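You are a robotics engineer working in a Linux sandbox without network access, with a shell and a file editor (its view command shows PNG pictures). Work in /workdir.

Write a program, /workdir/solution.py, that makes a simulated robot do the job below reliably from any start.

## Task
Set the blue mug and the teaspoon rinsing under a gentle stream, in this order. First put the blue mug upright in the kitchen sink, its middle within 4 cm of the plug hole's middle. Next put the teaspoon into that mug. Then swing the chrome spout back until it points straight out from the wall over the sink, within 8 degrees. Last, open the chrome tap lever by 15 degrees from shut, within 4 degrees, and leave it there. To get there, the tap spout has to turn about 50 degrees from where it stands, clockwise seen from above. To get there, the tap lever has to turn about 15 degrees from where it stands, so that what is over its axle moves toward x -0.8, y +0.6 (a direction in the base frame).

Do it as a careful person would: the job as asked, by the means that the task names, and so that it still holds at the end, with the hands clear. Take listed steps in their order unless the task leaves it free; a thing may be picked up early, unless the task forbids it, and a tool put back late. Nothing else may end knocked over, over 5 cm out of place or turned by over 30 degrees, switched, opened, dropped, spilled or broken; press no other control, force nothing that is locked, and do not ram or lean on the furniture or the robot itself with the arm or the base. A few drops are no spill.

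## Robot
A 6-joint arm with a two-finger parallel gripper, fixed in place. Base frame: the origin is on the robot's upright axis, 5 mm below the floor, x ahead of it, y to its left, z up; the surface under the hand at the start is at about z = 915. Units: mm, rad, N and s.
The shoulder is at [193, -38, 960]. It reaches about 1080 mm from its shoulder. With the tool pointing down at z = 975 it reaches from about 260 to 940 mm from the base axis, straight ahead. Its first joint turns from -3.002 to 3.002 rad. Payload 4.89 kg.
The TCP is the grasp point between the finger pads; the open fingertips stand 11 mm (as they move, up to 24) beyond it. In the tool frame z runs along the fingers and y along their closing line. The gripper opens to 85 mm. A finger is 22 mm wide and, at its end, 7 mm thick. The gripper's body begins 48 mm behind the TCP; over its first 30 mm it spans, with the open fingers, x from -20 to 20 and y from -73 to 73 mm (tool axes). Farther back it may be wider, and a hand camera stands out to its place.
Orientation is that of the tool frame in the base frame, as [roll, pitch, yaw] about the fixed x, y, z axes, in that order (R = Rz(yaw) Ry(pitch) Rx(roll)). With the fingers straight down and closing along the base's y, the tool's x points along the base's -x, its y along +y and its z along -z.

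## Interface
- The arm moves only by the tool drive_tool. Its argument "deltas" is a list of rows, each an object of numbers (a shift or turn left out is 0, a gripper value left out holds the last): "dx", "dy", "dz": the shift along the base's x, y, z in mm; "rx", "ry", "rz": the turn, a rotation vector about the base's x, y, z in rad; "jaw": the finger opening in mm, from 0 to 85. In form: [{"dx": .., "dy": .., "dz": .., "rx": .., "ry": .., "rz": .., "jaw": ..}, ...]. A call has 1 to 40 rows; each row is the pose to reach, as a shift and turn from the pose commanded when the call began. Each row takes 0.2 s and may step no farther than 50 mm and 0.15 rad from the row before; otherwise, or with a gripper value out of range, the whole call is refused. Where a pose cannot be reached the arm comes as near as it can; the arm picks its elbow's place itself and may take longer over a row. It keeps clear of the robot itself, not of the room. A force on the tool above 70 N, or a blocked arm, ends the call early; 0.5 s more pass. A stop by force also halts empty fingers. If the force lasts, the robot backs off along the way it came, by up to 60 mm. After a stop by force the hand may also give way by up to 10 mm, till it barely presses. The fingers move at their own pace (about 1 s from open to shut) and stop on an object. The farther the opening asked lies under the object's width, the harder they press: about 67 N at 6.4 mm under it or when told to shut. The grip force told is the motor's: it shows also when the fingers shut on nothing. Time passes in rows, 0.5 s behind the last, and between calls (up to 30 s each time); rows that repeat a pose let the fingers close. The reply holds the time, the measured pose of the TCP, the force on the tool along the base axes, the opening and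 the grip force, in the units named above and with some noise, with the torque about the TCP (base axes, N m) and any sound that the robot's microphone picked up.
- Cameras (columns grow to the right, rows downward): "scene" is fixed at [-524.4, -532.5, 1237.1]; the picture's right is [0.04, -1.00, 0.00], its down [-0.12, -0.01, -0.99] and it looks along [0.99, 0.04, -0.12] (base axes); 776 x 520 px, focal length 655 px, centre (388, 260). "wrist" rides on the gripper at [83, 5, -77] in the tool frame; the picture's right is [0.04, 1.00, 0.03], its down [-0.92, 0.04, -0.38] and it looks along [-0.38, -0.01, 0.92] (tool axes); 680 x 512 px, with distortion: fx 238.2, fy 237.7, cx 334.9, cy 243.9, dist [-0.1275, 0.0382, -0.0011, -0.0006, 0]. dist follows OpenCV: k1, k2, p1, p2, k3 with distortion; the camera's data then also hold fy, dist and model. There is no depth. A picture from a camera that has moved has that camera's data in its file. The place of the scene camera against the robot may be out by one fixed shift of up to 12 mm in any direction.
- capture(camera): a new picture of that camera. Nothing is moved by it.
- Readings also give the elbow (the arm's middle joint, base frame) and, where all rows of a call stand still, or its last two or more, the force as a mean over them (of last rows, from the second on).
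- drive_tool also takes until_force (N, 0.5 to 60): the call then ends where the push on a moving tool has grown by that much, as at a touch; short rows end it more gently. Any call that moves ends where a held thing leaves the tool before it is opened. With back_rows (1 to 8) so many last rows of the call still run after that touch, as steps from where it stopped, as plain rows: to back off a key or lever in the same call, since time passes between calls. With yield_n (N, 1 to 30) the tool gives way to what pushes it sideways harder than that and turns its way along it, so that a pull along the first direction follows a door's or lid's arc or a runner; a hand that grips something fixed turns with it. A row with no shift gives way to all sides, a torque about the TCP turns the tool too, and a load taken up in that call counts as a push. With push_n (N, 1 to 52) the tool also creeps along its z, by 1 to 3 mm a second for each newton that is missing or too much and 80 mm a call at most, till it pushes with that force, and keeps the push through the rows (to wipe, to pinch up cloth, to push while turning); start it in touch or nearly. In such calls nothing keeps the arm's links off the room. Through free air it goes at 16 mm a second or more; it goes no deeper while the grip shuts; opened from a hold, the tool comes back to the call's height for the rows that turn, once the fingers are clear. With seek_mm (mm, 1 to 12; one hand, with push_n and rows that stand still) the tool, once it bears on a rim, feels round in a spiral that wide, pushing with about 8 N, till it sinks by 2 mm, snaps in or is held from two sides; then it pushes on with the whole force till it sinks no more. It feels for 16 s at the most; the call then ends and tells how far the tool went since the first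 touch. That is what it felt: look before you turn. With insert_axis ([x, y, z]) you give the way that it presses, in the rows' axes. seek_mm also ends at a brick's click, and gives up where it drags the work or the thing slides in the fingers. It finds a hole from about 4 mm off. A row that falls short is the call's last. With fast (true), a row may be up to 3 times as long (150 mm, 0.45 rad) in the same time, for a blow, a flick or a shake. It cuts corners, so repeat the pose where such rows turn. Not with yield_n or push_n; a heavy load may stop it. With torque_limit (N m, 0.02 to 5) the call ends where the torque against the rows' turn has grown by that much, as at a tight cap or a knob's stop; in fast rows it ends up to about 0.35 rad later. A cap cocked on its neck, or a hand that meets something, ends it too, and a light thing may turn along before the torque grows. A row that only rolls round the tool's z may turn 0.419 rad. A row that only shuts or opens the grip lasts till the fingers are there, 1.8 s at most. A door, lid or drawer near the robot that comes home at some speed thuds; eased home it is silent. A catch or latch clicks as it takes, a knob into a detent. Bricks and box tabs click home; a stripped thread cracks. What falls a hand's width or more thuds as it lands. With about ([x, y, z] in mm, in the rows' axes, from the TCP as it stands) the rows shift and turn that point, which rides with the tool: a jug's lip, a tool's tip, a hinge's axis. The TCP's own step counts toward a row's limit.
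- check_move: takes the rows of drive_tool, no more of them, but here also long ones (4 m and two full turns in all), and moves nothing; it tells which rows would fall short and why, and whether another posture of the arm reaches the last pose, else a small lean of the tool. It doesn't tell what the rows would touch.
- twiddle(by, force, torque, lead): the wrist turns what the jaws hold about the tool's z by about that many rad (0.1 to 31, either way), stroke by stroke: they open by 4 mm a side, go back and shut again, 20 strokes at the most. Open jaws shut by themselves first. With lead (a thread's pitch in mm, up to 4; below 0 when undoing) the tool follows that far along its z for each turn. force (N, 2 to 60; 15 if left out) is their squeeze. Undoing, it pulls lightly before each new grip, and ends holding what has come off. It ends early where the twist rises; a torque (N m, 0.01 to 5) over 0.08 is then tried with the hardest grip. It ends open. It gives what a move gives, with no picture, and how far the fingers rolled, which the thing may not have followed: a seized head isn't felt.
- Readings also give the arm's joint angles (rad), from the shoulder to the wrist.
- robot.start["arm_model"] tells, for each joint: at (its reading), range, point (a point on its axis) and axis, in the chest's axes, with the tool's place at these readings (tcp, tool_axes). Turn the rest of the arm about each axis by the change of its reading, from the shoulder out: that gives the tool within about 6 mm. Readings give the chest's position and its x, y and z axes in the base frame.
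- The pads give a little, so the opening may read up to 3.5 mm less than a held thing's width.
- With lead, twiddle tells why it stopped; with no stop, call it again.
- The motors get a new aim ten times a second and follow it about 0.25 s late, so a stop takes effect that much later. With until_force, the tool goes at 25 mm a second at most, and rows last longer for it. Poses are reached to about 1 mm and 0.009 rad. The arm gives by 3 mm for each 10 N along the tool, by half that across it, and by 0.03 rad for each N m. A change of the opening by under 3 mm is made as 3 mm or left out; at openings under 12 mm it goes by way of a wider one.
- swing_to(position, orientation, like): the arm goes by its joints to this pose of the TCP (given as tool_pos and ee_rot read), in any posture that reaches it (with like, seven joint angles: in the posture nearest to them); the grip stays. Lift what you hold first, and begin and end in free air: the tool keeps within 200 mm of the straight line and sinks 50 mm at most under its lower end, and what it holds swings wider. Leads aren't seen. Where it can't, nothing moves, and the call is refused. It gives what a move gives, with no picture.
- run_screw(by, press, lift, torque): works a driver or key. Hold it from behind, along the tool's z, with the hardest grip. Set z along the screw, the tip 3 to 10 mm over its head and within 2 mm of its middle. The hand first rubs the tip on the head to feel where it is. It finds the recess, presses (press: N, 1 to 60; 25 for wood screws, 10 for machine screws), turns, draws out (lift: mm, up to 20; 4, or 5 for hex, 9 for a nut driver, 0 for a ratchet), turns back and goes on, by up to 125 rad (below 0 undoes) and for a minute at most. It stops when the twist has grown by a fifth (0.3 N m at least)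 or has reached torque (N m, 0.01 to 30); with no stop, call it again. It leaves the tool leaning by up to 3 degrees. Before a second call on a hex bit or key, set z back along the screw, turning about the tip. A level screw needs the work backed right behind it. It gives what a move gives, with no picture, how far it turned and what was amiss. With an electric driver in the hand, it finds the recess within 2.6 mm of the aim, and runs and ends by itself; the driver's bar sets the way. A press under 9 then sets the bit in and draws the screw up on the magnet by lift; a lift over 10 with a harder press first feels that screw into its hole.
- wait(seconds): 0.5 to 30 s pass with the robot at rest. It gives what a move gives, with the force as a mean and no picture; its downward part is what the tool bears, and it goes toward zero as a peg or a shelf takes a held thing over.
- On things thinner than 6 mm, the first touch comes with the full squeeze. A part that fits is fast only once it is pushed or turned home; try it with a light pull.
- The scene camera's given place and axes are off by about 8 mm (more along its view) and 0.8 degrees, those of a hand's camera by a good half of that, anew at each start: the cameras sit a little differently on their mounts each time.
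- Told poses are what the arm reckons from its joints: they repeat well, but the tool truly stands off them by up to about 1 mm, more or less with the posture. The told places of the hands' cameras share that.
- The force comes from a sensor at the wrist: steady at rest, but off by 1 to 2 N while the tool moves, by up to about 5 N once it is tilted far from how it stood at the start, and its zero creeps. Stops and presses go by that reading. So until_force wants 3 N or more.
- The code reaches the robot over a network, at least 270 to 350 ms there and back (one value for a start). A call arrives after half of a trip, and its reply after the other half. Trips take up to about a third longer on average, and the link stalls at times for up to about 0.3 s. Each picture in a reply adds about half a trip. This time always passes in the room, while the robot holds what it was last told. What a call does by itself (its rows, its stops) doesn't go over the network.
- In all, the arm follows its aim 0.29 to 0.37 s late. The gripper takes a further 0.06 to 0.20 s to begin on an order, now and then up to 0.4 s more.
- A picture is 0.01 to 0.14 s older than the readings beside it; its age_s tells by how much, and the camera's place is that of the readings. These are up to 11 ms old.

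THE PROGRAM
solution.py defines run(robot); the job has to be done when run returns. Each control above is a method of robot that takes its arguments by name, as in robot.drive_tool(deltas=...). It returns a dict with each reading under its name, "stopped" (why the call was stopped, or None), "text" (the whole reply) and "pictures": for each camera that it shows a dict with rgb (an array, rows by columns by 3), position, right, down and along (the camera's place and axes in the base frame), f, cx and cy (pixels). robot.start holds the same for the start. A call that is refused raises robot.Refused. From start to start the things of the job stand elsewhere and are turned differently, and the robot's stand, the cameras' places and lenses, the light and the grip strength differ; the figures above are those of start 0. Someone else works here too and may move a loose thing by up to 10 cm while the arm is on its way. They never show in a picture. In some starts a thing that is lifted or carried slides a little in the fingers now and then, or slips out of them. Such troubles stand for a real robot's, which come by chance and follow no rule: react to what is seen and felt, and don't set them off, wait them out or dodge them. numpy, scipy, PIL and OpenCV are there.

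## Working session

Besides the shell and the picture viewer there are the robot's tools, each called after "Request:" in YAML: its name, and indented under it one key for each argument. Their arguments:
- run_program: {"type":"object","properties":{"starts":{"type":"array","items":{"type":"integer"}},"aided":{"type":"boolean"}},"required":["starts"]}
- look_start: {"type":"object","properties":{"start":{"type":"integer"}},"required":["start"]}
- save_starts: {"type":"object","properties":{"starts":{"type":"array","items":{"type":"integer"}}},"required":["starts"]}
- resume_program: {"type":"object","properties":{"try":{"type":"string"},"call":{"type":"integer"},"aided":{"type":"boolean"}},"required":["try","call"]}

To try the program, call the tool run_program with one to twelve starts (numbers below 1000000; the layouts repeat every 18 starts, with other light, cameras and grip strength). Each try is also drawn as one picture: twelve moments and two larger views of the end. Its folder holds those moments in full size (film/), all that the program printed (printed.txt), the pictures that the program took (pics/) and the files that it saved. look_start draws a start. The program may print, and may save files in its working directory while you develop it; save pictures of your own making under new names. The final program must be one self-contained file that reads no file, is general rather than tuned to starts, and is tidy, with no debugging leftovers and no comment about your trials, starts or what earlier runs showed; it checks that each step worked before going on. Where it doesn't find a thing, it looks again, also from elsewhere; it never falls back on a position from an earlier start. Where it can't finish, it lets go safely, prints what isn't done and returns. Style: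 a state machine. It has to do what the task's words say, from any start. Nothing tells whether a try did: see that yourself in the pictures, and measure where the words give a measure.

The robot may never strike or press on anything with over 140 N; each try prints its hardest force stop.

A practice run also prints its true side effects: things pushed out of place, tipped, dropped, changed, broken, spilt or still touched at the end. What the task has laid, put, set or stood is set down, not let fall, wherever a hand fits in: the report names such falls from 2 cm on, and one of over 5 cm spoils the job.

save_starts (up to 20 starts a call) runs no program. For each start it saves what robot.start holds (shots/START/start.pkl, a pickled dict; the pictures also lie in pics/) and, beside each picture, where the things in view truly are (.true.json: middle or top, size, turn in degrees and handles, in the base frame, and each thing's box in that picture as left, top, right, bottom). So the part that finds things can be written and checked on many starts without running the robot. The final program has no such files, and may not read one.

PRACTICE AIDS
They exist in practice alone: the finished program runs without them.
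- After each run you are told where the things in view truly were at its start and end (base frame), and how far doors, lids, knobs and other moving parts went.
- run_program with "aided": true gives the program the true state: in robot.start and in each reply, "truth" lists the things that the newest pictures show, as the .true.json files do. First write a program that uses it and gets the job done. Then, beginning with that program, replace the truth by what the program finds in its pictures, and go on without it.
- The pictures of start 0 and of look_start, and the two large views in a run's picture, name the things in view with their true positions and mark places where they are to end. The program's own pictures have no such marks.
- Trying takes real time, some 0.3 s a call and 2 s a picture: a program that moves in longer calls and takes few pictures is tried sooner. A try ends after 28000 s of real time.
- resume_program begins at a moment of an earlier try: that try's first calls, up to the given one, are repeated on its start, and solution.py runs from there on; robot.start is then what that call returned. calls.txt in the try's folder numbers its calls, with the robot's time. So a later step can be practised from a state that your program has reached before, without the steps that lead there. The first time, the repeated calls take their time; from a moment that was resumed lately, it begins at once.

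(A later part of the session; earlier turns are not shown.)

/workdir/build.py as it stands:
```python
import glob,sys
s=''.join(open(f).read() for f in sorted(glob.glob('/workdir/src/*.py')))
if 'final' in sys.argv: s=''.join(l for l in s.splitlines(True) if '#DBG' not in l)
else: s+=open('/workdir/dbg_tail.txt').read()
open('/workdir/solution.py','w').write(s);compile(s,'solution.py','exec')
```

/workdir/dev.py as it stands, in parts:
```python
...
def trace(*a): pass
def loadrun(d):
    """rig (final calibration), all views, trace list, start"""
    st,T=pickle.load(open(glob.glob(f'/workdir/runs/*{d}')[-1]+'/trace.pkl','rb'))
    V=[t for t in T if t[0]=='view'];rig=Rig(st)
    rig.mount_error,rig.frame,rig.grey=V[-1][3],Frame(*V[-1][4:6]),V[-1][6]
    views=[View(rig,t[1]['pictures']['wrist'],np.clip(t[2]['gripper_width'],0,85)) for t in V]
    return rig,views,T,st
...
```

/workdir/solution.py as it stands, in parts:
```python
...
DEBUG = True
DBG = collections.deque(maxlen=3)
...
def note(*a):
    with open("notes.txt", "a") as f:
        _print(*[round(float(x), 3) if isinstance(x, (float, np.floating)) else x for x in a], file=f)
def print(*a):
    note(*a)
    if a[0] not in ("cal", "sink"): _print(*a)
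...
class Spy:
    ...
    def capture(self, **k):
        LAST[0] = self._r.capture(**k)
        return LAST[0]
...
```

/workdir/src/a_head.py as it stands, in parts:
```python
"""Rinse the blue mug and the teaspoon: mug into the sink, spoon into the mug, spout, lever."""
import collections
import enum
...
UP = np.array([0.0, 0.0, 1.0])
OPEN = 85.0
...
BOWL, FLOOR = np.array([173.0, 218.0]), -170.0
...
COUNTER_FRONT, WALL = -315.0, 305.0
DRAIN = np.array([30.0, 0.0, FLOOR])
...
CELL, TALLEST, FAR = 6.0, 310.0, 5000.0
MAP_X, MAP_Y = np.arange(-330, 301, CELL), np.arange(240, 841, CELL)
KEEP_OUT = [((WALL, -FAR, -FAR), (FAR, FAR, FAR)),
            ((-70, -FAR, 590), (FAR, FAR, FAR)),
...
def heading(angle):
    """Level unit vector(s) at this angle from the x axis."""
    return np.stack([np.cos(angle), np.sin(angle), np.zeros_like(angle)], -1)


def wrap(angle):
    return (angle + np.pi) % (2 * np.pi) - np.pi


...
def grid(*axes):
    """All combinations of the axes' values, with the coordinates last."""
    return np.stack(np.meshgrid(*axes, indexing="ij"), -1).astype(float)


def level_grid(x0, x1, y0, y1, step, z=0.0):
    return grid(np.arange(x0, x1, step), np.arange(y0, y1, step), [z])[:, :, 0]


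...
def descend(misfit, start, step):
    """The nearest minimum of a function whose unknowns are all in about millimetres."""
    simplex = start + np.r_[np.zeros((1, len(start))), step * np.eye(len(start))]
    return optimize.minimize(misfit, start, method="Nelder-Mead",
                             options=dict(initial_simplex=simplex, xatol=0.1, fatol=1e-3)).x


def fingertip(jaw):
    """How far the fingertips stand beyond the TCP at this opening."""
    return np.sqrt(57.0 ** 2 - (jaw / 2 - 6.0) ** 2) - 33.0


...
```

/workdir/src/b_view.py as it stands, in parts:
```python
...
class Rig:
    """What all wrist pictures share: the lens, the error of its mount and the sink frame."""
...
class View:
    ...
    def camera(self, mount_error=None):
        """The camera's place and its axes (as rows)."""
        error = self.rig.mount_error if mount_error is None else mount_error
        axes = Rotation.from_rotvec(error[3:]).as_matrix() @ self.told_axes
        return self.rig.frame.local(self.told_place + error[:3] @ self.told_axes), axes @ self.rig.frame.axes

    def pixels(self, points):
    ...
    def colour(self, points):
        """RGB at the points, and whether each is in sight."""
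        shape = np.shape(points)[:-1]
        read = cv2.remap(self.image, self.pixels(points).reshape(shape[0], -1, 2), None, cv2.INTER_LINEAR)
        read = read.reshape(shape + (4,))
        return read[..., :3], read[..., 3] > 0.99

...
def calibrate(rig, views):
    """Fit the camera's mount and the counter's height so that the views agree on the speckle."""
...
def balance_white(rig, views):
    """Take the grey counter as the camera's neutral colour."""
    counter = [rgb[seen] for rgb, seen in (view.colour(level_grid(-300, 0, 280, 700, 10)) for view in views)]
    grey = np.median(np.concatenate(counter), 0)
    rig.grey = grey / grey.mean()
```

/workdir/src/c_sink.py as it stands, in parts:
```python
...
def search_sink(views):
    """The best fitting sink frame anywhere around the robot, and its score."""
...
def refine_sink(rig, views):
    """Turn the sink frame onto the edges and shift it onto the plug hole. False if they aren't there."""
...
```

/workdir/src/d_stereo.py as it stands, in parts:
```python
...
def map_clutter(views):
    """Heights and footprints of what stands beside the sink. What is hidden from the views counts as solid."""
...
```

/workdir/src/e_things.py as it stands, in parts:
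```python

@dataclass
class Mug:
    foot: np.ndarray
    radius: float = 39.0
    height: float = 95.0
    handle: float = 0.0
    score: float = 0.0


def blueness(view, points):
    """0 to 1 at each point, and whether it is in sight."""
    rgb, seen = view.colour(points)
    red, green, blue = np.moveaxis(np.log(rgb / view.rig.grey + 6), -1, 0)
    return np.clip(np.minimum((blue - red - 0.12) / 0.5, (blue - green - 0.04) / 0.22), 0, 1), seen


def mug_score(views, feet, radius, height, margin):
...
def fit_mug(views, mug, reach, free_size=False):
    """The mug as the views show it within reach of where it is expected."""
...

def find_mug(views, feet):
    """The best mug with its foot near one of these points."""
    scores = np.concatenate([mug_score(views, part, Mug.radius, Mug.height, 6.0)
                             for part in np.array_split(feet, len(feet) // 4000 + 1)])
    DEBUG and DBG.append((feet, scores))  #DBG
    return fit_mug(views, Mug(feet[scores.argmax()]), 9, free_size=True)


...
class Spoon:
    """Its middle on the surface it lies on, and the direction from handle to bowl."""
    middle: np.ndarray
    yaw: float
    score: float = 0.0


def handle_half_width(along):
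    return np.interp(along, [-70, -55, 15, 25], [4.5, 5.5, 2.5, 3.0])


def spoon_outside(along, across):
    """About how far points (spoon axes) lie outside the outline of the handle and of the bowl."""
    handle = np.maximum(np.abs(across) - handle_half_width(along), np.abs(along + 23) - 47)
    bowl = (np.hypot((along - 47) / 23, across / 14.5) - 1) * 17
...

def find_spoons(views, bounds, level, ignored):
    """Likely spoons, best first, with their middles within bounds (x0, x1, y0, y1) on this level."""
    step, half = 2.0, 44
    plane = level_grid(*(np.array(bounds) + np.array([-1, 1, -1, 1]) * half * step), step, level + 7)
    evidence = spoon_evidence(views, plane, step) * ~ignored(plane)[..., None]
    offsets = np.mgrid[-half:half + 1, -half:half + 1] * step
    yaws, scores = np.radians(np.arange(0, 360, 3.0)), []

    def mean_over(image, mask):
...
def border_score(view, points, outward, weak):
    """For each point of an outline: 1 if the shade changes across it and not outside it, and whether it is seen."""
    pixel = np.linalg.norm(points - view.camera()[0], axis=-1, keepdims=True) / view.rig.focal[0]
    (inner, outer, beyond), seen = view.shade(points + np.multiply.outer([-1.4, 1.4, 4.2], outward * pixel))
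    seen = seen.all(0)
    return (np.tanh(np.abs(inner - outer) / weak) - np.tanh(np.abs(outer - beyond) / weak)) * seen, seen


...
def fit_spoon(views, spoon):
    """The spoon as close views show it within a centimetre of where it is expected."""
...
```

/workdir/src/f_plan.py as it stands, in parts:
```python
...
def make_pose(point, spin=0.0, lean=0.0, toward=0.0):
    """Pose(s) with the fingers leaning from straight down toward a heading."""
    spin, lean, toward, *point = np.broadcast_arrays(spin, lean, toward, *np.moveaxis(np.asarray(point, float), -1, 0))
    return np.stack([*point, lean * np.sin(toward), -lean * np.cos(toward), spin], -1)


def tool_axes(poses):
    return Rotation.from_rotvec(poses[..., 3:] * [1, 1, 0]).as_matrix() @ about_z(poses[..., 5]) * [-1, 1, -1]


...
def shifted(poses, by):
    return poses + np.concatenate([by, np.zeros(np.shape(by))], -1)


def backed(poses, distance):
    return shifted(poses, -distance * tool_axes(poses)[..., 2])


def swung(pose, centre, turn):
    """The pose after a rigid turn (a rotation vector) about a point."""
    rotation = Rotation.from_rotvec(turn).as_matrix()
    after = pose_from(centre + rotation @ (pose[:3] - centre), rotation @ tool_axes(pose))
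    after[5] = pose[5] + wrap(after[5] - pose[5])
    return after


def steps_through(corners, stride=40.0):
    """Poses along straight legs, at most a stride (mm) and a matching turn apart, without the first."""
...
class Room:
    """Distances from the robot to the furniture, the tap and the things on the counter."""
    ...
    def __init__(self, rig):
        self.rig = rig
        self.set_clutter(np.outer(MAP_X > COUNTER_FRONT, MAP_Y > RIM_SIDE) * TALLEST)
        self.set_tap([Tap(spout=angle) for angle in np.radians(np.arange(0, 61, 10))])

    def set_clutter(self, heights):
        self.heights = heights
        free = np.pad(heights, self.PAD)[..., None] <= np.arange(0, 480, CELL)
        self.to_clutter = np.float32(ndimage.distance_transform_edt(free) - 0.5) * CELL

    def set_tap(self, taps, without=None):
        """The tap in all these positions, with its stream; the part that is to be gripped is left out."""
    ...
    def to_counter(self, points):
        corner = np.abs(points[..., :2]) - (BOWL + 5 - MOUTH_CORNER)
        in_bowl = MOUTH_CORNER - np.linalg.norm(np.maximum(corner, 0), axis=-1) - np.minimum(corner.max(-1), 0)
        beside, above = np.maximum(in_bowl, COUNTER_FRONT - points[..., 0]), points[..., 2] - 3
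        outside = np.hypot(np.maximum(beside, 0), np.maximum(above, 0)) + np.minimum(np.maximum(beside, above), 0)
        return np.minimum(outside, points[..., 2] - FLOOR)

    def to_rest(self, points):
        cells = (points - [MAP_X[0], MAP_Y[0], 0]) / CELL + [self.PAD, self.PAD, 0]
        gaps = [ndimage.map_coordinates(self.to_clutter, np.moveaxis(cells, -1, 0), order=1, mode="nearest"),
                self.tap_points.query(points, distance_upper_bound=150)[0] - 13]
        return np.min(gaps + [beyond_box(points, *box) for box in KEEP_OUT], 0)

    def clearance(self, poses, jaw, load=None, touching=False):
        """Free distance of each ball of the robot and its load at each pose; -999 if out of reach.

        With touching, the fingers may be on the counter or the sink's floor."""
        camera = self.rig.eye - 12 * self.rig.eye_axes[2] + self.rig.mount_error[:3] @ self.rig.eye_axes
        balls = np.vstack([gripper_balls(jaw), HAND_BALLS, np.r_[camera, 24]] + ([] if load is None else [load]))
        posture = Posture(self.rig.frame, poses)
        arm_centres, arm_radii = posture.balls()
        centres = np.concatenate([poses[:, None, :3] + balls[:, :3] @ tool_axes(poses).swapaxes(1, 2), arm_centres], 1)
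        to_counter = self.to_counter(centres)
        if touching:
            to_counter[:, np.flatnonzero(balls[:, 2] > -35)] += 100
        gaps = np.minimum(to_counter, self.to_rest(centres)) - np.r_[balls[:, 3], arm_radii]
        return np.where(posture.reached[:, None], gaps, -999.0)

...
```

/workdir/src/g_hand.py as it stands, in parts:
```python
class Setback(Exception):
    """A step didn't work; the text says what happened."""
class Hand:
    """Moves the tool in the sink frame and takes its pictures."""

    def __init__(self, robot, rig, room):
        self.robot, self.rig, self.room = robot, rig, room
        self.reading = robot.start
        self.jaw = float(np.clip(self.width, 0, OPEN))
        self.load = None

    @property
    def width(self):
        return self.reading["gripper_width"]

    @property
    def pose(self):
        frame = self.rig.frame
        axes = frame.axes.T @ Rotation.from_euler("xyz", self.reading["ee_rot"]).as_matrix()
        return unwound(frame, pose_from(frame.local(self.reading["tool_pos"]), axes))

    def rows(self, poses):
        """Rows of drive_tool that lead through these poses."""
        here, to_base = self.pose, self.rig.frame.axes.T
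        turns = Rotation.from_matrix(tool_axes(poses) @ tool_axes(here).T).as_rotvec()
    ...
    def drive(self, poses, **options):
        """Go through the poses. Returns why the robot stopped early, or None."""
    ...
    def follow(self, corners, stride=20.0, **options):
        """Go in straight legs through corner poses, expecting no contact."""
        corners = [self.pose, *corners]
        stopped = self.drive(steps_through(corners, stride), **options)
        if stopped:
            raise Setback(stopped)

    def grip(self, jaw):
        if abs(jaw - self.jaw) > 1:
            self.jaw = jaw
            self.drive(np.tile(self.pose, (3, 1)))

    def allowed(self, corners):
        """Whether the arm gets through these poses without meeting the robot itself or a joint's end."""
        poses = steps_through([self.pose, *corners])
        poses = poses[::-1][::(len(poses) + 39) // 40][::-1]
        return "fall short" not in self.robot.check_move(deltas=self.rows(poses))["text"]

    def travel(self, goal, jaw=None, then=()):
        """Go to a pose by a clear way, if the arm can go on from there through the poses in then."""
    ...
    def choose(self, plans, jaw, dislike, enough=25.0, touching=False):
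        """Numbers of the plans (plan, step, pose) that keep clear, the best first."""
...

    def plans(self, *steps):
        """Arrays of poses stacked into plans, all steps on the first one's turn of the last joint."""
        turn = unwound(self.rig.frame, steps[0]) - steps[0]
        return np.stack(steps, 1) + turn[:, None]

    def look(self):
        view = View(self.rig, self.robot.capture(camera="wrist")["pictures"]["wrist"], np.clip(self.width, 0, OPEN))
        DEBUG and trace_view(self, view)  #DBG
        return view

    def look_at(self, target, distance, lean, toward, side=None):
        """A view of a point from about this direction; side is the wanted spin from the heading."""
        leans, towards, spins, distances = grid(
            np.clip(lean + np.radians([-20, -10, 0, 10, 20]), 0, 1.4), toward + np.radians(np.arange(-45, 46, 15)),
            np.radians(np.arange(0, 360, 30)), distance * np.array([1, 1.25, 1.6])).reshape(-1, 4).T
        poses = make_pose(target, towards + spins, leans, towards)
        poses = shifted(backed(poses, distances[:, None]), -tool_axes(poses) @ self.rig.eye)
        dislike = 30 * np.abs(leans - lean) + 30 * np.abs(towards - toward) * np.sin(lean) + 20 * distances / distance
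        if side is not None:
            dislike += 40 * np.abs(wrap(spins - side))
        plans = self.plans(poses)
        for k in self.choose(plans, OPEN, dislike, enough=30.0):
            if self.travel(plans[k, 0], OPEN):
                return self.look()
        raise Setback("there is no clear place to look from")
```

View /workdir/v/a.png

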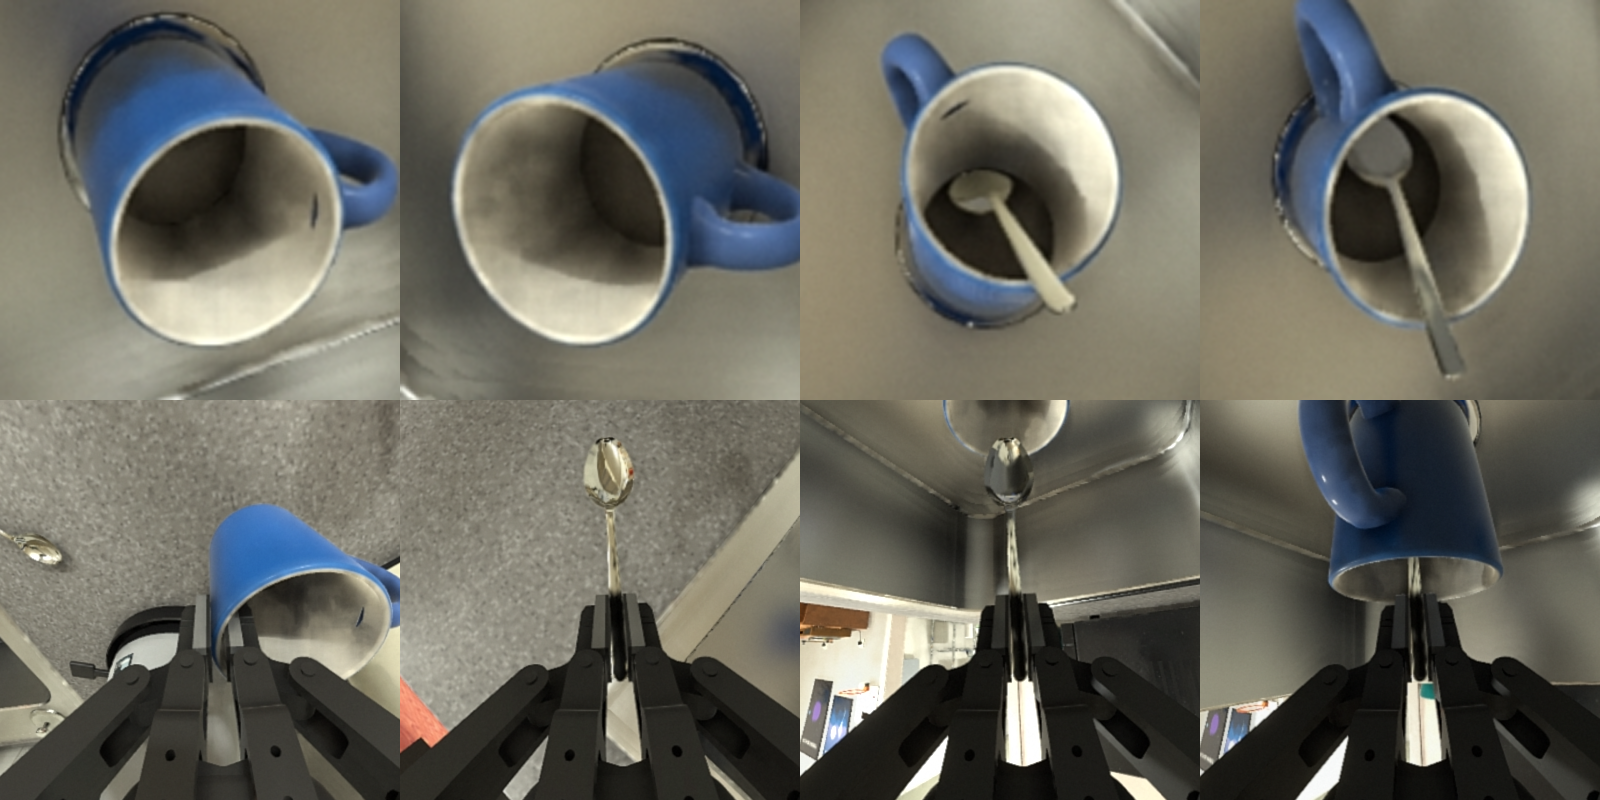

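```bash
cd /workdir && python3 - <<'E'
import re
s=open('src/e_things.py').read()
i=s.index('@dataclass\nclass Tap:')
s=s[:i]+'''def sideways(view, lines):
    """Unit vectors across lines (..., point, 3), square to the line of sight."""
    side = np.cross(np.gradient(lines, axis=-2), lines - view.camera()[0])
    return side / np.linalg.norm(side, axis=-1, keepdims=True)


def rod_score(views, lines, radius):
    """How well a rod along each line stands out from what lies on both its sides."""
    offsets = radius * np.array([[-1.5, -1.1], [-0.55, -0.3], [0.3, 0.55], [1.1, 1.5]])
    scores = []
    for view in views:
        shade, seen = view.shade(lines + np.multiply.outer(offsets, sideways(view, lines)))
        left, left_core, right_core, right = shade.mean(1)
        contrast = np.sqrt(np.maximum((left - left_core) * (right - right_core), 0))
        scores.append((np.tanh(2 * contrast) * seen.all((0, 1))).mean(-1))
    return np.mean(scores, 0)


def leaning_spoon_score(views, mug):
    """How well a handle shows that rises from the mug's bottom and rests anywhere on its rim."""
    rests, skews = grid(np.radians(np.arange(0, 360, 3)), np.radians(np.arange(-40, 41, 10))).reshape(-1, 2).T
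    tops = mug.foot + (mug.radius - 4) * heading(rests) + mug.height * UP
    shares = np.linspace(0.45, 1.2, 18)[:, None]
    scores = []
    for out in (18, 34):
        feet = mug.foot - out * heading(rests + skews) + 8 * UP
        scores.append(rod_score(views, feet[:, None] + shares * (tops - feet)[:, None], 4.5))
    return np.max(scores)


@dataclass
class Tap:
    """The spout's angle counts from straight out, the lever's from shut."""
    foot: tuple = (235.0, 0.0, 0.0)
    axle: tuple = (235.0, -59.5, 52.5)
    spout: float = 0.0
    lever: float = 0.0
    score: float = 0.0

    def riser_line(self):
        return self.foot + np.outer(np.arange(95, 250, 6), UP)

    def spout_line(self):
        bend, drop = np.linspace(0, np.pi, 50), np.arange(246, 203, -6)
        out, up = np.r_[95 - 95 * np.cos(bend), 190 + 0 * drop], np.r_[252 + 95 * np.sin(bend), drop]
        return self.foot - np.outer(out, heading(self.spout)) + np.outer(up, UP)

    def spout_grip(self):
        return self.foot - 190 * heading(self.spout) + 240 * UP

    def lever_line(self, out=np.arange(26, 103, 3.0)):
        return self.axle + np.multiply.outer(out, [-np.sin(self.lever), -0.05, np.cos(self.lever)])


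def tube_score(views, line, radius):
    """How well the outline of a tube along this line shows in the views."""
    results = []
    for view in views:
        side = sideways(view, line)
        results.append(border_score(view, np.r_[line + radius * side, line - radius * side], np.r_[side, -side], 0.4))
    score, seen = np.mean(results, (0, 2))
    return score / max(seen, 0.5)


def fit_spout(views, tap):
    """The tap with its foot and the spout's angle as the views show them."""
    def changed(by):
        return replace(tap, foot=Tap.foot + np.r_[by[:2], 0], spout=by[2] / 190)

    def riser_misfit(by):
        return 3e-3 * (by[0] ** 2 + by[1] ** 2) - rod_score(views, changed(np.r_[by[:2], 0]).riser_line(), 11.5)

    def spout_misfit(by):
        return -tube_score(views, changed(by).spout_line(), 11.0)

    shift = optimize.brute(riser_misfit, [slice(-6, 7, 1.5)] * 2, finish=None)
    rough = min((np.r_[shift, arc] for arc in np.arange(-300, 300, 1.3)), key=spout_misfit)
    best = descend(lambda by: riser_misfit(by) + spout_misfit(by), rough, 1.0)
    return replace(changed(best), score=-spout_misfit(best))


def fit_lever(views, tap):
    """The tap with the lever's axle and angle as the views show them."""
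    def changed(by):
        return replace(tap, axle=Tap.axle + np.r_[by[:2], 0], lever=by[2] / 60)

    def misfit(by):
        return -rod_score(views, changed(by).lever_line()[:-1], 5.0)

    trials = grid(np.arange(-8, 9, 2), np.arange(-8, 9, 2), np.arange(-4, 47)).reshape(9, -1, 3)
    scores = [rod_score(views, np.array([changed(by).lever_line() for by in row]), 5.0) for row in trials]
    best = descend(misfit, trials.reshape(-1, 3)[np.argmax(scores)], 1.0)
    return replace(changed(best), score=-misfit(best))
'''
open('src/e_things.py','w').write(s)
E
cat > t_lev.py <<'E'
from dev import *
rig,views,T,st=loadrun('007_start7')
for ks in ([45,46],[47,48],[43,44,45,46],[41,42],[43,46]):
    t=time.time();r=fit_lever([views[k] for k in ks],Tap());print(ks,r.axle,np.degrees(r.lever),r.score,time.time()-t)
for ks in ([15,16],[41,42],[43,44]):
    t=time.time();r=fit_spout([views[k] for k in ks],Tap());print(ks,r.foot,np.degrees(r.spout),r.score,time.time()-t)
for ks in ([19,20],[39,40]):
    vs=[views[k] for k in ks]
    t=time.time();m=find_mug(vs,level_grid(-135,136,-180,181,6,FLOOR).reshape(-1,3));print(m,leaning_spoon_score(vs,m),time.time()-t)
E
python3 t_lev.py; grep -n "Mug\|mug" runs/007_start7/notes.txt; sed -n '/STATE PICK_MUG/,/STATE CHECK_MUG/p' runs/007_start7/notes.txt | cut -c1-200
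```

```text
[45, 46] [228.63 -51.51  52.5 ] 33.45240689106999 0.62917495 0.13166022300720215
[47, 48] [233.56 -64.44  52.5 ] 36.513567184263444 0.6408131 0.12808775901794434
[43, 44, 45, 46] [232.86 -58.88  52.5 ] -0.6003694435018608 0.6676549 0.22567105293273926
[41, 42] [233.94 -59.06  52.5 ] 0.4237609118609087 0.74214864 0.12917184829711914
[43, 46] [232.7  -58.75  52.5 ] -0.6457413069494501 0.66440934 0.13201689720153809
[15, 16] [234.04   1.01   0.  ] 50.23220754758621 0.55513996 0.23223519325256348
[41, 42] [234.84   0.91   0.  ] 50.362298888778504 0.5178323 0.22542381286621094
[43, 44] [235.34   0.09   0.  ] -0.841843441353323 0.30508545 0.22557735443115234
27:Mug(foot=[-36.94 576.37   0.  ] radius=38.64 height=93.83 handle=1.4 score=0.72)
30:Mug(foot=[-36.06 577.53   0.  ] radius=38.64 height=93.83 handle=1.33 score=0.68)
41:mug down [ -0.22  -0.45 -38.8    0.     0.    -0.  ] stopped in row 15: the force on the tool changed by as much as was asked; the commanded pose now lies on the row's line, as far along as the tool got
49:Mug(foot=[  29.84   -0.06 -170.  ] radius=38.64 height=93.83 handle=1.4 score=0.46)
STATE PICK_MUG
Mug(foot=[-36.94 576.37   0.  ] radius=38.64 height=93.83 handle=1.4 score=0.72)
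choose 99 114 61.104 43.623 [-43.21 540.77  87.83   0.     0.    -0.17]
  view 17 [-43.2  541.89 162.62  -0.    -0.    -0.17]
Mug(foot=[-36.06 577.53   0.  ] radius=38.64 height=93.83 handle=1.33 score=0.68)
  mv t 81.7 3 [-43.08 541.39 162.62  -0.    -0.    -0.17] jaw 36.0 35.5 0.1 [-0.3, 0.1, -0.4]  
  mv t 85.3 7 [-42.19 541.83  87.52  -0.    -0.    -0.18] jaw 36.0 35.5 0.0 [-0.6, 0.5, -0.1]  
  mv t 87.6 3 [-42.1  542.04  87.92   0.01  -0.    -0.17] jaw 0.0 6.3 54.8 [0.2, 0.4, 0.5]  
  mv t 89.5 5 [-42.38 541.52 132.72  -0.    -0.    -0.18] jaw 0.0 6.3 55.1 [-0.1, -0.2, -7.5]  
  view 18 [-42.38 541.52 132.72  -0.    -0.    -0.18]
STATE PLACE_MUG
choose 23 24 113.775 79.221 [ 23.96 -35.5  -42.08   0.01  -0.    -0.17]
  mv t 96.6 26 [ 23.99 -34.93 132.32   0.01  -0.    -0.17] jaw 0.0 6.3 54.7 [-0.6, 0.4, -7.3]  
  mv t 99.5 10 [ 24.23 -35.72 -56.28   0.     0.    -0.16] jaw 0.0 6.3 54.6 [-0.6, 0.3, -8.2]  
  mv t 103.4 18 [ 23.73 -35.95 -80.88   0.01  -0.    -0.17] jaw 0.0 6.3 54.3 [-0.8, -0.3, -6.5] stopped in row 15: the force on the tool changed by as much as was asked; the commanded pose now lies on
mug down [ -0.22  -0.45 -38.8    0.     0.    -0.  ] stopped in row 15: the force on the tool changed by as much as was asked; the commanded pose now lies on the row's line, as far along as the tool g
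  mv t 105.5 3 [ 23.94 -36.14 -80.78   0.01  -0.    -0.17] jaw 36.0 35.9 0.0 [-1.0, -0.1, -0.1]  
STATE CHECK_MUGTraceback (most recent call last):
  File "/workdir/t_lev.py", line 9, in <module>
    t=time.time();m=find_mug(vs,level_grid(-135,136,-180,181,6,FLOOR).reshape(-1,3));print(m,leaning_spoon_score(vs,m),time.time()-t)
                                                                                             ~~~~~~~~~~~~~~~~~~~^^^^^^
  File "/workdir/src/e_things.py", line 212, in leaning_spoon_score
    scores.append(rod_score(views, feet[:, None] + shares * (tops - feet)[:, None], 4.5))
                  ~~~~~~~~~^^^^^^^^^^^^^^^^^^^^^^^^^^^^^^^^^^^^^^^^^^^^^^^^^^^^^^^^^^^^^
  File "/workdir/src/e_things.py", line 197, in rod_score
    shade, seen = view.shade(lines + np.multiply.outer(offsets, sideways(view, lines)))
                  ~~~~~~~~~~^^^^^^^^^^^^^^^^^^^^^^^^^^^^^^^^^^^^^^^^^^^^^^^^^^^^^^^^^^^
  File "/workdir/src/b_view.py", line 88, in shade
    rgb, seen = self.colour(points)
                ~~~~~~~~~~~^^^^^^^^
  File "/workdir/src/b_view.py", line 82, in colour
    read = cv2.remap(self.image, self.pixels(points).reshape(shape[0], -1, 2), None, cv2.INTER_LINEAR)
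cv2.error: OpenCV(4.12.0) /io/opencv/modules/imgproc/src/imgwarp.cpp:1713: error: (-215:Assertion failed) dst.cols < SHRT_MAX && dst.rows < SHRT_MAX && src.cols < SHRT_MAX && src.rows < SHRT_MAX in function 'remap'
```

```bash
cd /workdir && python3 - <<'E'
def sub(f,a,b):
    s=open(f).read(); assert s.count(a)==1,(f,a,s.count(a)); open(f,'w').write(s.replace(a,b))
sub('src/b_view.py','''        shape = np.shape(points)[:-1]
        read = cv2.remap(self.image, self.pixels(points).reshape(shape[0], -1, 2), None, cv2.INTER_LINEAR)
        read = read.reshape(shape + (4,))
''','''        pixels = self.pixels(points).reshape(-1, 2)
        block = np.resize(pixels, (len(pixels) // 256 + 1, 256, 2))
        read = cv2.remap(self.image, block, None, cv2.INTER_LINEAR).reshape(-1, 4)
        read = read[:len(pixels)].reshape(np.shape(points)[:-1] + (4,))
''')
sub('src/e_things.py',"grid(np.arange(-8, 9, 2), np.arange(-8, 9, 2), np.arange(-4, 47)).reshape(9, -1, 3)\n    scores = [rod_score(views, np.array([changed(by).lever_line() for by in row]), 5.0) for row in trials]\n    best = descend(misfit, trials.reshape(-1, 3)[np.argmax(scores)], 1.0)",
"grid(np.arange(-6, 7, 2), np.arange(-6, 7, 2), np.arange(-4, 47)).reshape(-1, 3)\n    scores = rod_score(views, np.array([changed(by).lever_line() for by in trials]), 5.0)\n    best = descend(misfit, trials[scores.argmax()], 1.0)")
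sub('src/e_things.py','''    handle: float = 0.0
    score: float = 0.0

''','''    handle: float = 0.0
    score: float = 0.0

    def balls(self):
        """Balls (x, y, z, radius) that fill the mug and its handle."""
        spots = np.r_[(self.radius - 16) * heading(np.radians(np.arange(0, 360, 45))),
                      [(self.radius + 21) * heading(self.handle)]]
        centres = (self.foot + spots[:, None] + np.outer(np.linspace(16, self.height - 15, 4), UP)).reshape(-1, 3)
        return np.c_[centres, np.full(len(centres), 19.0)]

''')
sub('src/e_things.py','''    yaw: float
    score: float = 0.0

''','''    yaw: float
    score: float = 0.0

    def balls(self):
        along = np.arange(-66, 61, 14.0)
        return np.c_[self.middle + np.outer(along, heading(self.yaw)) + 7 * UP, np.where(along > 25, 15.0, 8.0)]

    def tip(self):
        return self.middle + 68 * heading(self.yaw) + 8 * UP

''')
sub('src/f_plan.py','''        self.rig = rig
        self.set_clutter(''','''        self.rig = rig
        self.mug = None
        self.set_clutter(''')
sub('src/f_plan.py','''        return np.minimum(outside, points[..., 2] - FLOOR)
''','''        return np.minimum(outside, points[..., 2] - FLOOR)

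    def to_mug(self, points):
        if self.mug is None:
            return np.inf
        balls = self.mug.balls()
        return spatial.cKDTree(balls[:, :3]).query(points, distance_upper_bound=150)[0] - balls[0, 3]
''')
sub('src/f_plan.py','''        With touching, the fingers may be on the counter or the sink's floor."""''','''        With touching, the fingers may be on the counter, on the sink's floor or at the mug."""''')
sub('src/f_plan.py','''        to_counter = self.to_counter(centres)
        if touching:
            to_counter[:, np.flatnonzero(balls[:, 2] > -35)] += 100
        gaps = np.minimum(to_counter, self.to_rest(centres))''','''        to_work = np.minimum(self.to_counter(centres), self.to_mug(centres))
        if touching:
            to_work[:, np.flatnonzero(balls[:, 2] > -35)] += 100
        gaps = np.minimum(to_work, self.to_rest(centres))''')
sub('src/g_hand.py','''    def grip(self, jaw):''','''    def feel(self, corners, stride, force):
        """Go slowly through corner poses until something is touched."""
        if not self.drive(steps_through([self.pose, *corners], stride), until_force=force):
            raise Setback("nothing was felt where a surface should be")

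    def back_out(self):
        """Draw the fingers back along themselves from whatever they are around, as far as there is room."""
        poses = backed(self.pose, np.array([[0.0], [20], [40], [60]]))
        gaps = self.room.clearance(poses, self.jaw, touching=True).min(1)
        clear = np.cumprod(gaps >= min(gaps[0], 8.0)).sum()
        self.drive(steps_through([self.pose, poses[clear - 1]], 10.0))

    def grip(self, jaw):''')
sub('src/g_hand.py','''    def plans(self, *steps):''','''    def approach(self, plans, order, jaws, what):
        """Travel to the first pose of the best plan that can be reached, and return its number."""
        for k in order:
            if any(self.travel(plans[k, 0], jaw, plans[k, 1:]) for jaw in jaws):
                return k
        raise Setback(f"there is no clear way to {what}")

    def plans(self, *steps):''')
sub('src/g_hand.py','''        for k in self.choose(plans, OPEN, dislike, enough=30.0):
            if self.travel(plans[k, 0], OPEN):
                return self.look()
        raise Setback("there is no clear place to look from")''','''        self.approach(plans, self.choose(plans, OPEN, dislike, enough=30.0), [OPEN], "a place to look from")
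        return self.look()''')
sub('src/g_hand.py','''    @property
    def pose(self):''','''    @property
    def holding(self):
        return self.load is not None and self.width > 1.5

    @property
    def pose(self):''')
E
cat > src/h_job.py <<'E'


# Survey poses as x, y, z, spin, lean and heading of the lean (degrees), over the sink and over the counter.
SINK_TOUR = [(-110, 20, 260, 0, 0, 0), (-70, 60, 270, 80, 0, 0)]
COUNTER_TOUR = [(20, 130, 280, 80, 25, 30), (50, 200, 300, 80, 30, 0), (-60, 340, 355, 80, 30, 0),
                (-150, 350, 340, 80, 0, 0), (-150, 470, 340, 80, 0, 0), (-150, 590, 340, 80, 0, 0),
                (-150, 700, 340, 80, 0, 0), (-190, 660, 340, 0, 0, 0), (-60, 620, 355, -80, 30, 0),
                (-60, 480, 355, -80, 30, 0), (-60, 340, 355, -80, 30, 0), (-190, 500, 340, 0, 0, 0),
                (-190, 350, 340, 0, 0, 0)]
# Places on the counter and in the sink that get a close look if the survey doesn't show the teaspoon.
SPOON_SEARCH = [(90, 350, 0), (-60, 350, 0), (-210, 350, 0), (-40, 100, FLOOR), (60, 100, FLOOR), (60, -100, FLOOR),
                (-40, -100, FLOOR), (-210, 520, 0), (-60, 520, 0), (90, 520, 0), (-60, 680, 0), (-210, 680, 0)]
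RIM_JAW, SPOON_JAW, SPOUT_JAW, LEVER_JAW = 36.0, 30.0, 50.0, 30.0
SPOON_GRIP = -38.0
LEVER_GOAL = np.radians(15)
MOST_VISITS = 6


class State(enum.Enum):
    """Each value names the method of Job that carries the state out and returns the next state."""
    FIND_SINK = "find_sink"
    FIND_MUG = "find_mug"
    PICK_MUG = "pick_mug"
    PLACE_MUG = "place_mug"
    CHECK_MUG = "check_mug"
    FIND_SPOON = "find_spoon"
    PICK_SPOON = "pick_spoon"
    PLACE_SPOON = "place_spoon"
    CHECK_SPOON = "check_spoon"
    CHECK_SPOUT = "check_spout"
    SWING_SPOUT = "swing_spout"
    CHECK_LEVER = "check_lever"
    TURN_LEVER = "turn_lever"
    DONE = "done"


# Where the job goes on after a setback. States that aren't listed are simply tried again.
AFTER_SETBACK = {State.FIND_MUG: State.CHECK_MUG, State.PICK_MUG: State.CHECK_MUG, State.PLACE_MUG: State.CHECK_MUG,
                 State.FIND_SPOON: State.CHECK_SPOON, State.PICK_SPOON: State.FIND_SPOON,
                 State.PLACE_SPOON: State.CHECK_SPOON, State.SWING_SPOUT: State.CHECK_SPOUT,
                 State.TURN_LEVER: State.CHECK_LEVER}
STEPS = ["the blue mug into the sink", "the teaspoon into the mug", "the spout straight out", "the lever open"]


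class Job:
    def __init__(self, robot):
        self.robot = robot
        self.rig = Rig(robot.start)
        self.room = Room(self.rig)
        self.hand = Hand(robot, self.rig, self.room)
        self.fresh_views, self.footprints = [], None
        self.mug = self.spoon = self.picked_at = None
        self.tap = Tap()
        self.steps_done = 0
        self.visits = collections.Counter()

    def run(self):
        state = State.FIND_SINK
        while state is not State.DONE and self.visits[state] < MOST_VISITS:
            self.visits[state] += 1
            DEBUG and note("STATE", state.name)  #DBG
            try:
                state = getattr(self, state.value)()
            except (Setback, self.robot.Refused) as setback:
                print(f"{state.value}: {setback}")
                DEBUG and (self.hand.look(), self.hand.robot.capture(camera="scene"))  #DBG
                self.let_go()
                state = AFTER_SETBACK.get(state, state)
        if self.footprints is not None:
            with contextlib.suppress(Setback, self.robot.Refused):
                self.hand.travel(make_pose([-170, 40, 260]))
        print("Done." if state is State.DONE else "Not done: " + "; ".join(STEPS[self.steps_done:]) + ".")

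    def let_go(self):
        """Set what is still held back down where it was taken, and get the fingers clear."""
        hand = self.hand
        with contextlib.suppress(Setback, self.robot.Refused):
            if hand.holding:
                hand.back_out()
                hand.travel(shifted(self.picked_at, 45 * UP))
                hand.feel([shifted(hand.pose, (FLOOR - hand.pose[2]) * UP)], 2.0, 5)
        hand.load = None
        with contextlib.suppress(Setback, self.robot.Refused):
            if hand.jaw < OPEN:
                hand.grip(max(hand.jaw, min(hand.width + 24, SPOUT_JAW)))
                hand.back_out()

    # Getting to know the place

    def tour(self, stops, visit):
        """Views from the stops that can be reached; each visit looks from a little elsewhere."""
        aside = 35 * heading(2.4 * visit) * (visit > 1)
        return [self.hand.look() for stop in stops
                if self.hand.travel(make_pose(stop[:3] + aside, *np.radians(stop[3:])), OPEN)]

    def look_round(self):
        """Views from where the hand is, turning and leaning it more and more."""
        hand = self.hand
        yield hand.look()
        home = hand.pose
        for spin, lean in np.radians([(40, 0), (-40, 0), (-40, 25), (40, 25), (100, 25), (-100, 25)]):
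            pose = make_pose(home[:3], home[5] + spin, lean, -self.rig.frame.yaw)
            if hand.allowed([pose]):
                hand.follow([pose])
                yield hand.look()

    def find_sink(self):
        rig, visit, views = self.rig, self.visits[State.FIND_SINK], []
        for view in self.look_round():
            views = views[-1:] + [view]
            score, frame = search_sink(views)
            DEBUG and note("search", score)  #DBG
            if score > 0.35:
                break
        else:
            raise Setback("the sink isn't in sight")
        rig.frame = frame
        over_sink = self.tour(SINK_TOUR, visit)
        if not over_sink:
            raise Setback("there is no clear way to the sink")
        score, frame = search_sink(over_sink)
        DEBUG and note("search", score)  #DBG
        if score < 0.35:
            raise Setback("the sink isn't where it seemed to be")
        rig.frame = frame
        views = self.tour(COUNTER_TOUR, visit)
        if not (len(views) > 5 and calibrate(rig, over_sink + views) and refine_sink(rig, over_sink + views)):
            raise Setback("the pictures don't agree on the sink")
        balance_white(rig, views)
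        self.fresh_views = views
        self.measure_spout()
        return State.FIND_MUG

    def survey(self, visit):
        """Map the counter as it is now, and return the views of it."""
        views, self.fresh_views = self.fresh_views or self.tour(COUNTER_TOUR, visit), []
        if len(views) <= 5:
            raise Setback("the counter can't be looked over")
        heights, self.footprints = map_clutter(views)
        self.room.set_clutter(heights)
        DEBUG and trace("map", heights, self.footprints)  #DBG
        return views

    def grasp(self, thing, widest):
        """Shut the fingers on a thing, and note that it now rides with the tool."""
        hand = self.hand
        hand.grip(0.0)
        if not 2.5 < hand.width < widest:
            raise Setback(f"the fingers shut to {hand.width:.1f} mm")
        self.picked_at, balls = hand.pose, thing.balls()
        hand.load = np.c_[(balls[:, :3] - hand.pose[:3]) @ tool_axes(hand.pose), balls[:, 3]]

    # The mug

    def find_mug(self):
        views = self.survey(self.visits[State.FIND_MUG])
        cells = grid(MAP_X, MAP_Y, [0])[:, :, 0]
        mug = search_mug(views, cells[ndimage.maximum_filter(self.room.heights, 11) >= min(50, self.room.heights.max())])
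        DEBUG and note(mug)  #DBG
        if mug.score < 0.4:
            raise Setback("no upright blue mug is in sight")
        near = np.linalg.norm(cells[:, :, None, :2] - mug.balls()[:, :2], axis=-1).min(-1) < 45
        self.room.set_clutter(self.room.heights * ~(near & (self.room.heights < mug.height + 22)))
        self.mug = self.room.mug = mug
        return State.PICK_MUG

    def pick_mug(self):
        """Take the mug from above by its wall, one finger inside."""
        hand, mug = self.hand, self.mug
        sides, flips, leans = grid(np.radians(np.arange(45, 316, 15)) + mug.handle, [-np.pi / 2, np.pi / 2],
                                   np.radians([-15, 0, 15])).reshape(-1, 3).T
        walls = mug.foot + (mug.radius - 2.5) * heading(sides) + (mug.height - 6) * UP
        grips = make_pose(walls, sides + flips, leans, sides + flips)
        plans = hand.plans(*(shifted(grips, z * UP) for z in (75, 35, 0)))
        dislike = 40 * np.abs(leans) + 3 * np.abs(np.sin(sides - mug.handle))
        self.room.mug = None
        order = hand.choose(plans, RIM_JAW, dislike, enough=35.0)
        self.room.mug = mug
        k = hand.approach(plans, order, (OPEN, RIM_JAW), "the mug")
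        seen = fit_mug([hand.look()], mug, 21)
        DEBUG and note(seen)  #DBG
        if seen.score < 0.3 or np.linalg.norm(seen.foot - mug.foot) > 12:
            raise Setback("the mug is no longer there")
        plan = shifted(plans[k], seen.foot - mug.foot)
        self.mug = replace(mug, foot=seen.foot)
        hand.grip(RIM_JAW)
        hand.follow(plan[1:2])
        hand.follow(plan[2:], 5.0, until_force=8)
        self.grasp(self.mug, 12)
        self.room.mug = None
        hand.follow([shifted(hand.pose, 45 * UP)], 10.0)
        lifted = fit_mug([hand.look()], replace(self.mug, foot=seen.foot + 45 * UP), 15)
        DEBUG and note("lifted", lifted)  #DBG
        if not hand.holding or lifted.score < 0.2:
            raise Setback("the mug didn't come up with the hand")
        return State.PLACE_MUG

    def place_mug(self):
        hand, foot = self.hand, self.mug.foot
        ends = np.array([shifted(swung(self.picked_at, foot, turn * UP), DRAIN - foot)
                         for turn in np.radians(np.arange(0, 360, 15))])
        plans = hand.plans(*(shifted(ends, z * UP) for z in (215, 120, 35)))
        k = hand.approach(plans, hand.choose(plans, 0.0, 0.0, enough=45.0, touching=True), [0.0], "the plug hole")
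        hand.follow(plans[k, 2:])
        hand.feel([shifted(plans[k, 2], -50 * UP)], 2.0, 7)
        DEBUG and note("mug down", hand.pose - plans[k, 2])  #DBG
        hand.follow([shifted(hand.pose, -1.5 * UP)])
        hand.grip(RIM_JAW)
        hand.load = None
        hand.follow([shifted(hand.pose, 80 * UP)])
        return State.CHECK_MUG

    def look_into_sink(self):
        """Views of the sink's floor, and the state that deals with the mug unless it stands on the plug hole."""
        self.room.set_clutter(np.maximum(self.room.heights, (Mug.height + 10) * ON_COUNTER))
        views = [self.hand.look_at(DRAIN + 70 * UP, 240, 0.42, toward) for toward in (0.4, -1.2)]
        mug = search_mug(views, level_grid(-135, 136, -180, 181, CELL, FLOOR).reshape(-1, 3))
        DEBUG and note(mug)  #DBG
        self.steps_done, self.room.mug = 0, None
        if mug.score < 0.25:
            return views, State.FIND_MUG
        self.mug = self.room.mug = fit_mug(views, replace(self.mug or mug, foot=mug.foot), 6)
        middles = self.mug.foot + np.outer([0, 19], heading(self.mug.handle))
        if np.linalg.norm(middles - DRAIN, axis=1).max() > 34:
            return views, State.PICK_MUG
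        self.steps_done = 1
        return views, None

    def check_mug(self):
        return self.look_into_sink()[1] or State.FIND_SPOON

    # The teaspoon

    def taken_up(self, points):
        """Whether each point is off the counter and the sink's floor, or under something that stands there."""
        if points[..., 2].mean() < FLOOR / 2:
            return (np.abs(points[..., :2]) > BOWL - 10).any(-1) | (self.room.to_mug(points) < 8)
        cells = np.moveaxis(points[..., :2] - [MAP_X[0], MAP_Y[0]], -1, 0) / CELL
        gaps = ndimage.map_coordinates(ndimage.distance_transform_edt(~self.footprints), cells, order=1, mode="nearest")
        return (gaps * CELL < 11) | (points[..., 0] < COUNTER_FRONT + 7) | (points[..., 1] < MAP_Y[0])

    def spoon_places(self):
        """Points where the teaspoon may lie, the likeliest first."""
        if self.spoon is not None:
            yield self.spoon.middle
        views = self.survey(self.visits[State.FIND_SPOON])
        guesses = search_spoons(views, (-300, 220, 270, 720), 0.0, self.taken_up)
        DEBUG and note("guess", *guesses)  #DBG
        yield from (guess.middle for guess in guesses if guess.score > 0.15)
        yield from np.array(SPOON_SEARCH, float)

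    def find_spoon(self):
        for place in self.spoon_places():
            views = [self.hand.look_at(place, 200, 0.3, toward) for toward in (1.3, -0.2)]
            bounds = np.repeat(place[:2], 2) + np.tile([-110, 110], 2)
            guesses = search_spoons(views, bounds, place[2], self.taken_up)
            guesses.append(replace(guesses[0], yaw=guesses[0].yaw + np.pi))
            spoon = max((fit_spoon(views, guess) for guess in guesses), key=lambda fit: fit.score)
            DEBUG and note("close", guesses[0], spoon)  #DBG
            if spoon.score > 0.22:
                self.spoon = spoon
                return State.PICK_SPOON
        raise Setback("no teaspoon is in sight")

    def pick_spoon(self):
        """Take the handle by its edges, leaning toward the bowl so that the spoon can hang down later."""
        hand = self.hand
        leans, flips = grid(np.radians(np.arange(15, 56, 5)), [0, np.pi]).reshape(-1, 2).T

        def plans_for(spoon):
            grips = make_pose(spoon.middle + SPOON_GRIP * heading(spoon.yaw), spoon.yaw + flips, leans, spoon.yaw)
            low_corner = np.c_[11 * np.cos(flips), 0 * flips, fingertip(SPOON_JAW) + 0 * flips]
            grips = shifted(grips, -np.einsum("nij,nj->ni", tool_axes(grips), low_corner))
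            return hand.plans(backed(shifted(grips, 20 * UP), 40), shifted(grips, 20 * UP), grips)

        plans = plans_for(self.spoon)
        order = hand.choose(plans, SPOON_JAW, 30 * np.abs(leans - 0.65), touching=True)
        k = hand.approach(plans, order, (70.0, 50.0, SPOON_JAW), "the teaspoon")
        seen = fit_spoon([hand.look()], self.spoon)
        DEBUG and note(seen)  #DBG
        if seen.score < 0.2:
            raise Setback("the teaspoon is no longer there")
        self.spoon, plan = seen, plans_for(seen)[k]
        hand.grip(SPOON_JAW)
        hand.follow([plan[1], shifted(plan[2], 7 * UP)], 5.0, until_force=8)
        hand.feel([shifted(plan[2], -10 * UP)], 1.0, 4)
        DEBUG and note("touch", hand.pose - plan[2])  #DBG
        hand.follow([shifted(hand.pose, 1.5 * UP)])
        self.grasp(self.spoon, 14)
        hand.follow(plan[1::-1], 10.0)
        DEBUG and hand.look()  #DBG
        if not hand.holding:
            raise Setback("the teaspoon didn't come up with the hand")
        return State.PLACE_SPOON

    def place_spoon(self):
        """Stand the spoon in the mug, bowl first, and let go once it bears on the bottom."""
        hand, mug, tip, yaw = self.hand, self.mug, self.spoon.tip(), self.spoon.yaw
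        slopes, towards = grid(np.radians([60, 68, 76]), np.radians(np.arange(-180, 180, 15))).reshape(-1, 2).T
        upended = np.array([swung(swung(self.picked_at, tip, slope * heading(yaw + np.pi / 2)), tip,
                                  wrap(toward - yaw) * UP) for slope, toward in zip(slopes, towards)])
        aside = (35 / np.tan(slopes))[:, None] * heading(towards)
        plans = hand.plans(*(shifted(upended, mug.foot + share * aside + z * UP - tip) for share, z in
                             ((0, 215), (0, mug.height + 30), (0, mug.height - 25), (1, 25), (1, 5))))
        order = hand.choose(plans, SPOON_JAW, 40 * np.abs(slopes - 1.3), touching=True)
        plan = plans[hand.approach(plans, order, [0.0], "the mug in the sink")]
        hand.follow(plan[1:2])
        DEBUG and hand.look()  #DBG
        hand.feel([*plan[2:4], shifted(plan[4], -12 * UP)], 2.0, 3)
        DEBUG and note("spoon down", hand.pose - plan[4])  #DBG
        if hand.pose[2] > plan[4, 2] + 35:
            raise Setback("the teaspoon met something on its way into the mug")
        hand.grip(SPOON_JAW)
        hand.load = None
        hand.follow([backed(hand.pose, 45), shifted(backed(hand.pose, 45), 70 * UP)], 10.0)
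        return State.CHECK_SPOON

    def check_spoon(self):
        self.spoon = None
        views, back_to = self.look_into_sink()
        if back_to:
            return back_to
        DEBUG and note("leaning", leaning_spoon_score(views, self.mug))  #DBG
        if leaning_spoon_score(views, self.mug) < 0.25:
            return State.FIND_SPOON
        self.steps_done = 2
        return State.CHECK_SPOUT

    # The tap

    def keep_tap(self, tap, part):
        DEBUG and note(tap, np.degrees(getattr(tap, part)))  #DBG
        if tap.score < 0.15:
            raise Setback(f"the {part} isn't in sight")
        self.tap = tap
        self.room.set_tap([tap])

    def measure_spout(self):
        aside = 0.1 * np.sin(2.4 * self.visits[State.CHECK_SPOUT])
        views = [self.hand.look_at([170, -40, 250], 320, 1.15, toward + aside, np.pi / 2) for toward in (-0.7, 0.1)]
        self.keep_tap(fit_spout(views, self.tap), "spout")

    def turn_part(self, part, goal, grips, dislike, centre, axis, jaws):
        """Grip the spout or the lever in one of the given poses and turn it about its axis to the goal."""
        hand, tap = self.hand, self.tap
        turn = goal - getattr(tap, part)
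        after = replace(tap, **{part: goal})
        arcs = [np.array([swung(grip, centre, share * turn * axis) for grip in grips]) for share in np.linspace(0, 1, 7)]
        plans = hand.plans(backed(grips, 55), *arcs, backed(arcs[-1], 55))
        self.room.set_tap([after], without=part)
        order = hand.choose(plans, jaws[0], dislike)
        self.room.set_tap([tap])
        plan = plans[hand.approach(plans, order, jaws[:1], f"the {part}")]
        self.room.set_tap([replace(tap, **{part: goal - share * turn}) for share in np.linspace(0, 1, 7)])
        hand.follow(plan[1:2], 5.0, until_force=10)
        hand.grip(jaws[1])
        if hand.width < 5 or hand.reading["finger_force"] < 5:
            raise Setback(f"the fingers missed the {part}")
        hand.follow(plan[2:-1], 8.0)
        hand.grip(jaws[0])
        hand.follow(plan[-1:], 10.0)
        self.room.set_tap([after])

    def check_spout(self):
        self.measure_spout()
        if abs(self.tap.spout) > np.radians(3.5):
            return State.SWING_SPOUT
        self.steps_done = 3
        return State.CHECK_LEVER

    def swing_spout(self):
        tap = self.tap
        leans, towards, flips = grid(np.radians([55, 65, 75]), tap.spout + np.radians(np.arange(-45, 46, 15)),
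                                     [0, np.pi]).reshape(-1, 3).T
        grips = make_pose(tap.spout_grip(), towards + flips, leans, towards)
        self.turn_part("spout", 0.0, grips, 10 * np.abs(leans - 1.15) + 8 * np.abs(towards - tap.spout + 0.4),
                       np.array(tap.foot), UP, (SPOUT_JAW, 19.0))
        return State.CHECK_SPOUT

    def check_lever(self):
        aside = 0.08 * np.sin(2.4 * self.visits[State.CHECK_LEVER])
        views = [self.hand.look_at([225, -60, 115], 260, 1.1, toward + aside) for toward in (-1.1, -0.75, 0.3)]
        self.keep_tap(fit_lever(views, self.tap), "lever")
        if abs(self.tap.lever - LEVER_GOAL) > np.radians(2):
            return State.TURN_LEVER
        return State.DONE

    def turn_lever(self):
        tap = self.tap
        leans, towards, flips = grid(np.radians([40, 50, 60]), np.radians(np.arange(0, 46, 7.5)),
                                     [0, np.pi]).reshape(-1, 3).T
        grips = backed(make_pose(tap.lever_line(82.0), towards + flips, leans, towards), 6)
        self.turn_part("lever", LEVER_GOAL, grips, 10 * np.abs(leans - 0.9) + 8 * np.abs(towards - 0.4),
                       np.array(tap.axle), np.array([0, -1.0, 0]), (LEVER_JAW, 0.0))
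        return State.CHECK_LEVER


def run(robot):
    Job(robot).run()
E
sed -i 's/def find_mug(views/def search_mug(views/; s/def find_spoons(/def search_spoons(/' src/e_things.py
sed -i 's/^import collections$/import collections\nimport contextlib/; s/^KEEP_OUT = /ON_COUNTER = np.outer(MAP_X > COUNTER_FRONT, MAP_Y > RIM_SIDE)\nKEEP_OUT = /' src/a_head.py
sed -i 's/np.outer(MAP_X > COUNTER_FRONT, MAP_Y > RIM_SIDE) \* TALLEST/ON_COUNTER * TALLEST/' src/f_plan.py
echo 'MOST_VISITS = 3' >> dbg_tail.txt
python3 build.py; sed -i 's/find_mug/search_mug/' t_lev.py; python3 t_lev.py | tail -2
```

```text
Mug(foot=array([  29.73,   -0.16, -170.  ]), radius=np.float64(38.27618486162081), height=np.float64(91.11786059862418), handle=np.float64(1.3962634015954636), score=np.float64(0.4675077780917451)) 0.26272494 0.2118697166442871
Mug(foot=array([  31.72,   -1.56, -170.  ]), radius=np.float64(40.417252507829645), height=np.float64(95.52240712009846), handle=np.float64(1.3962634015954636), score=np.float64(0.30362852182028466)) 0.74639475 0.20152926445007324
```

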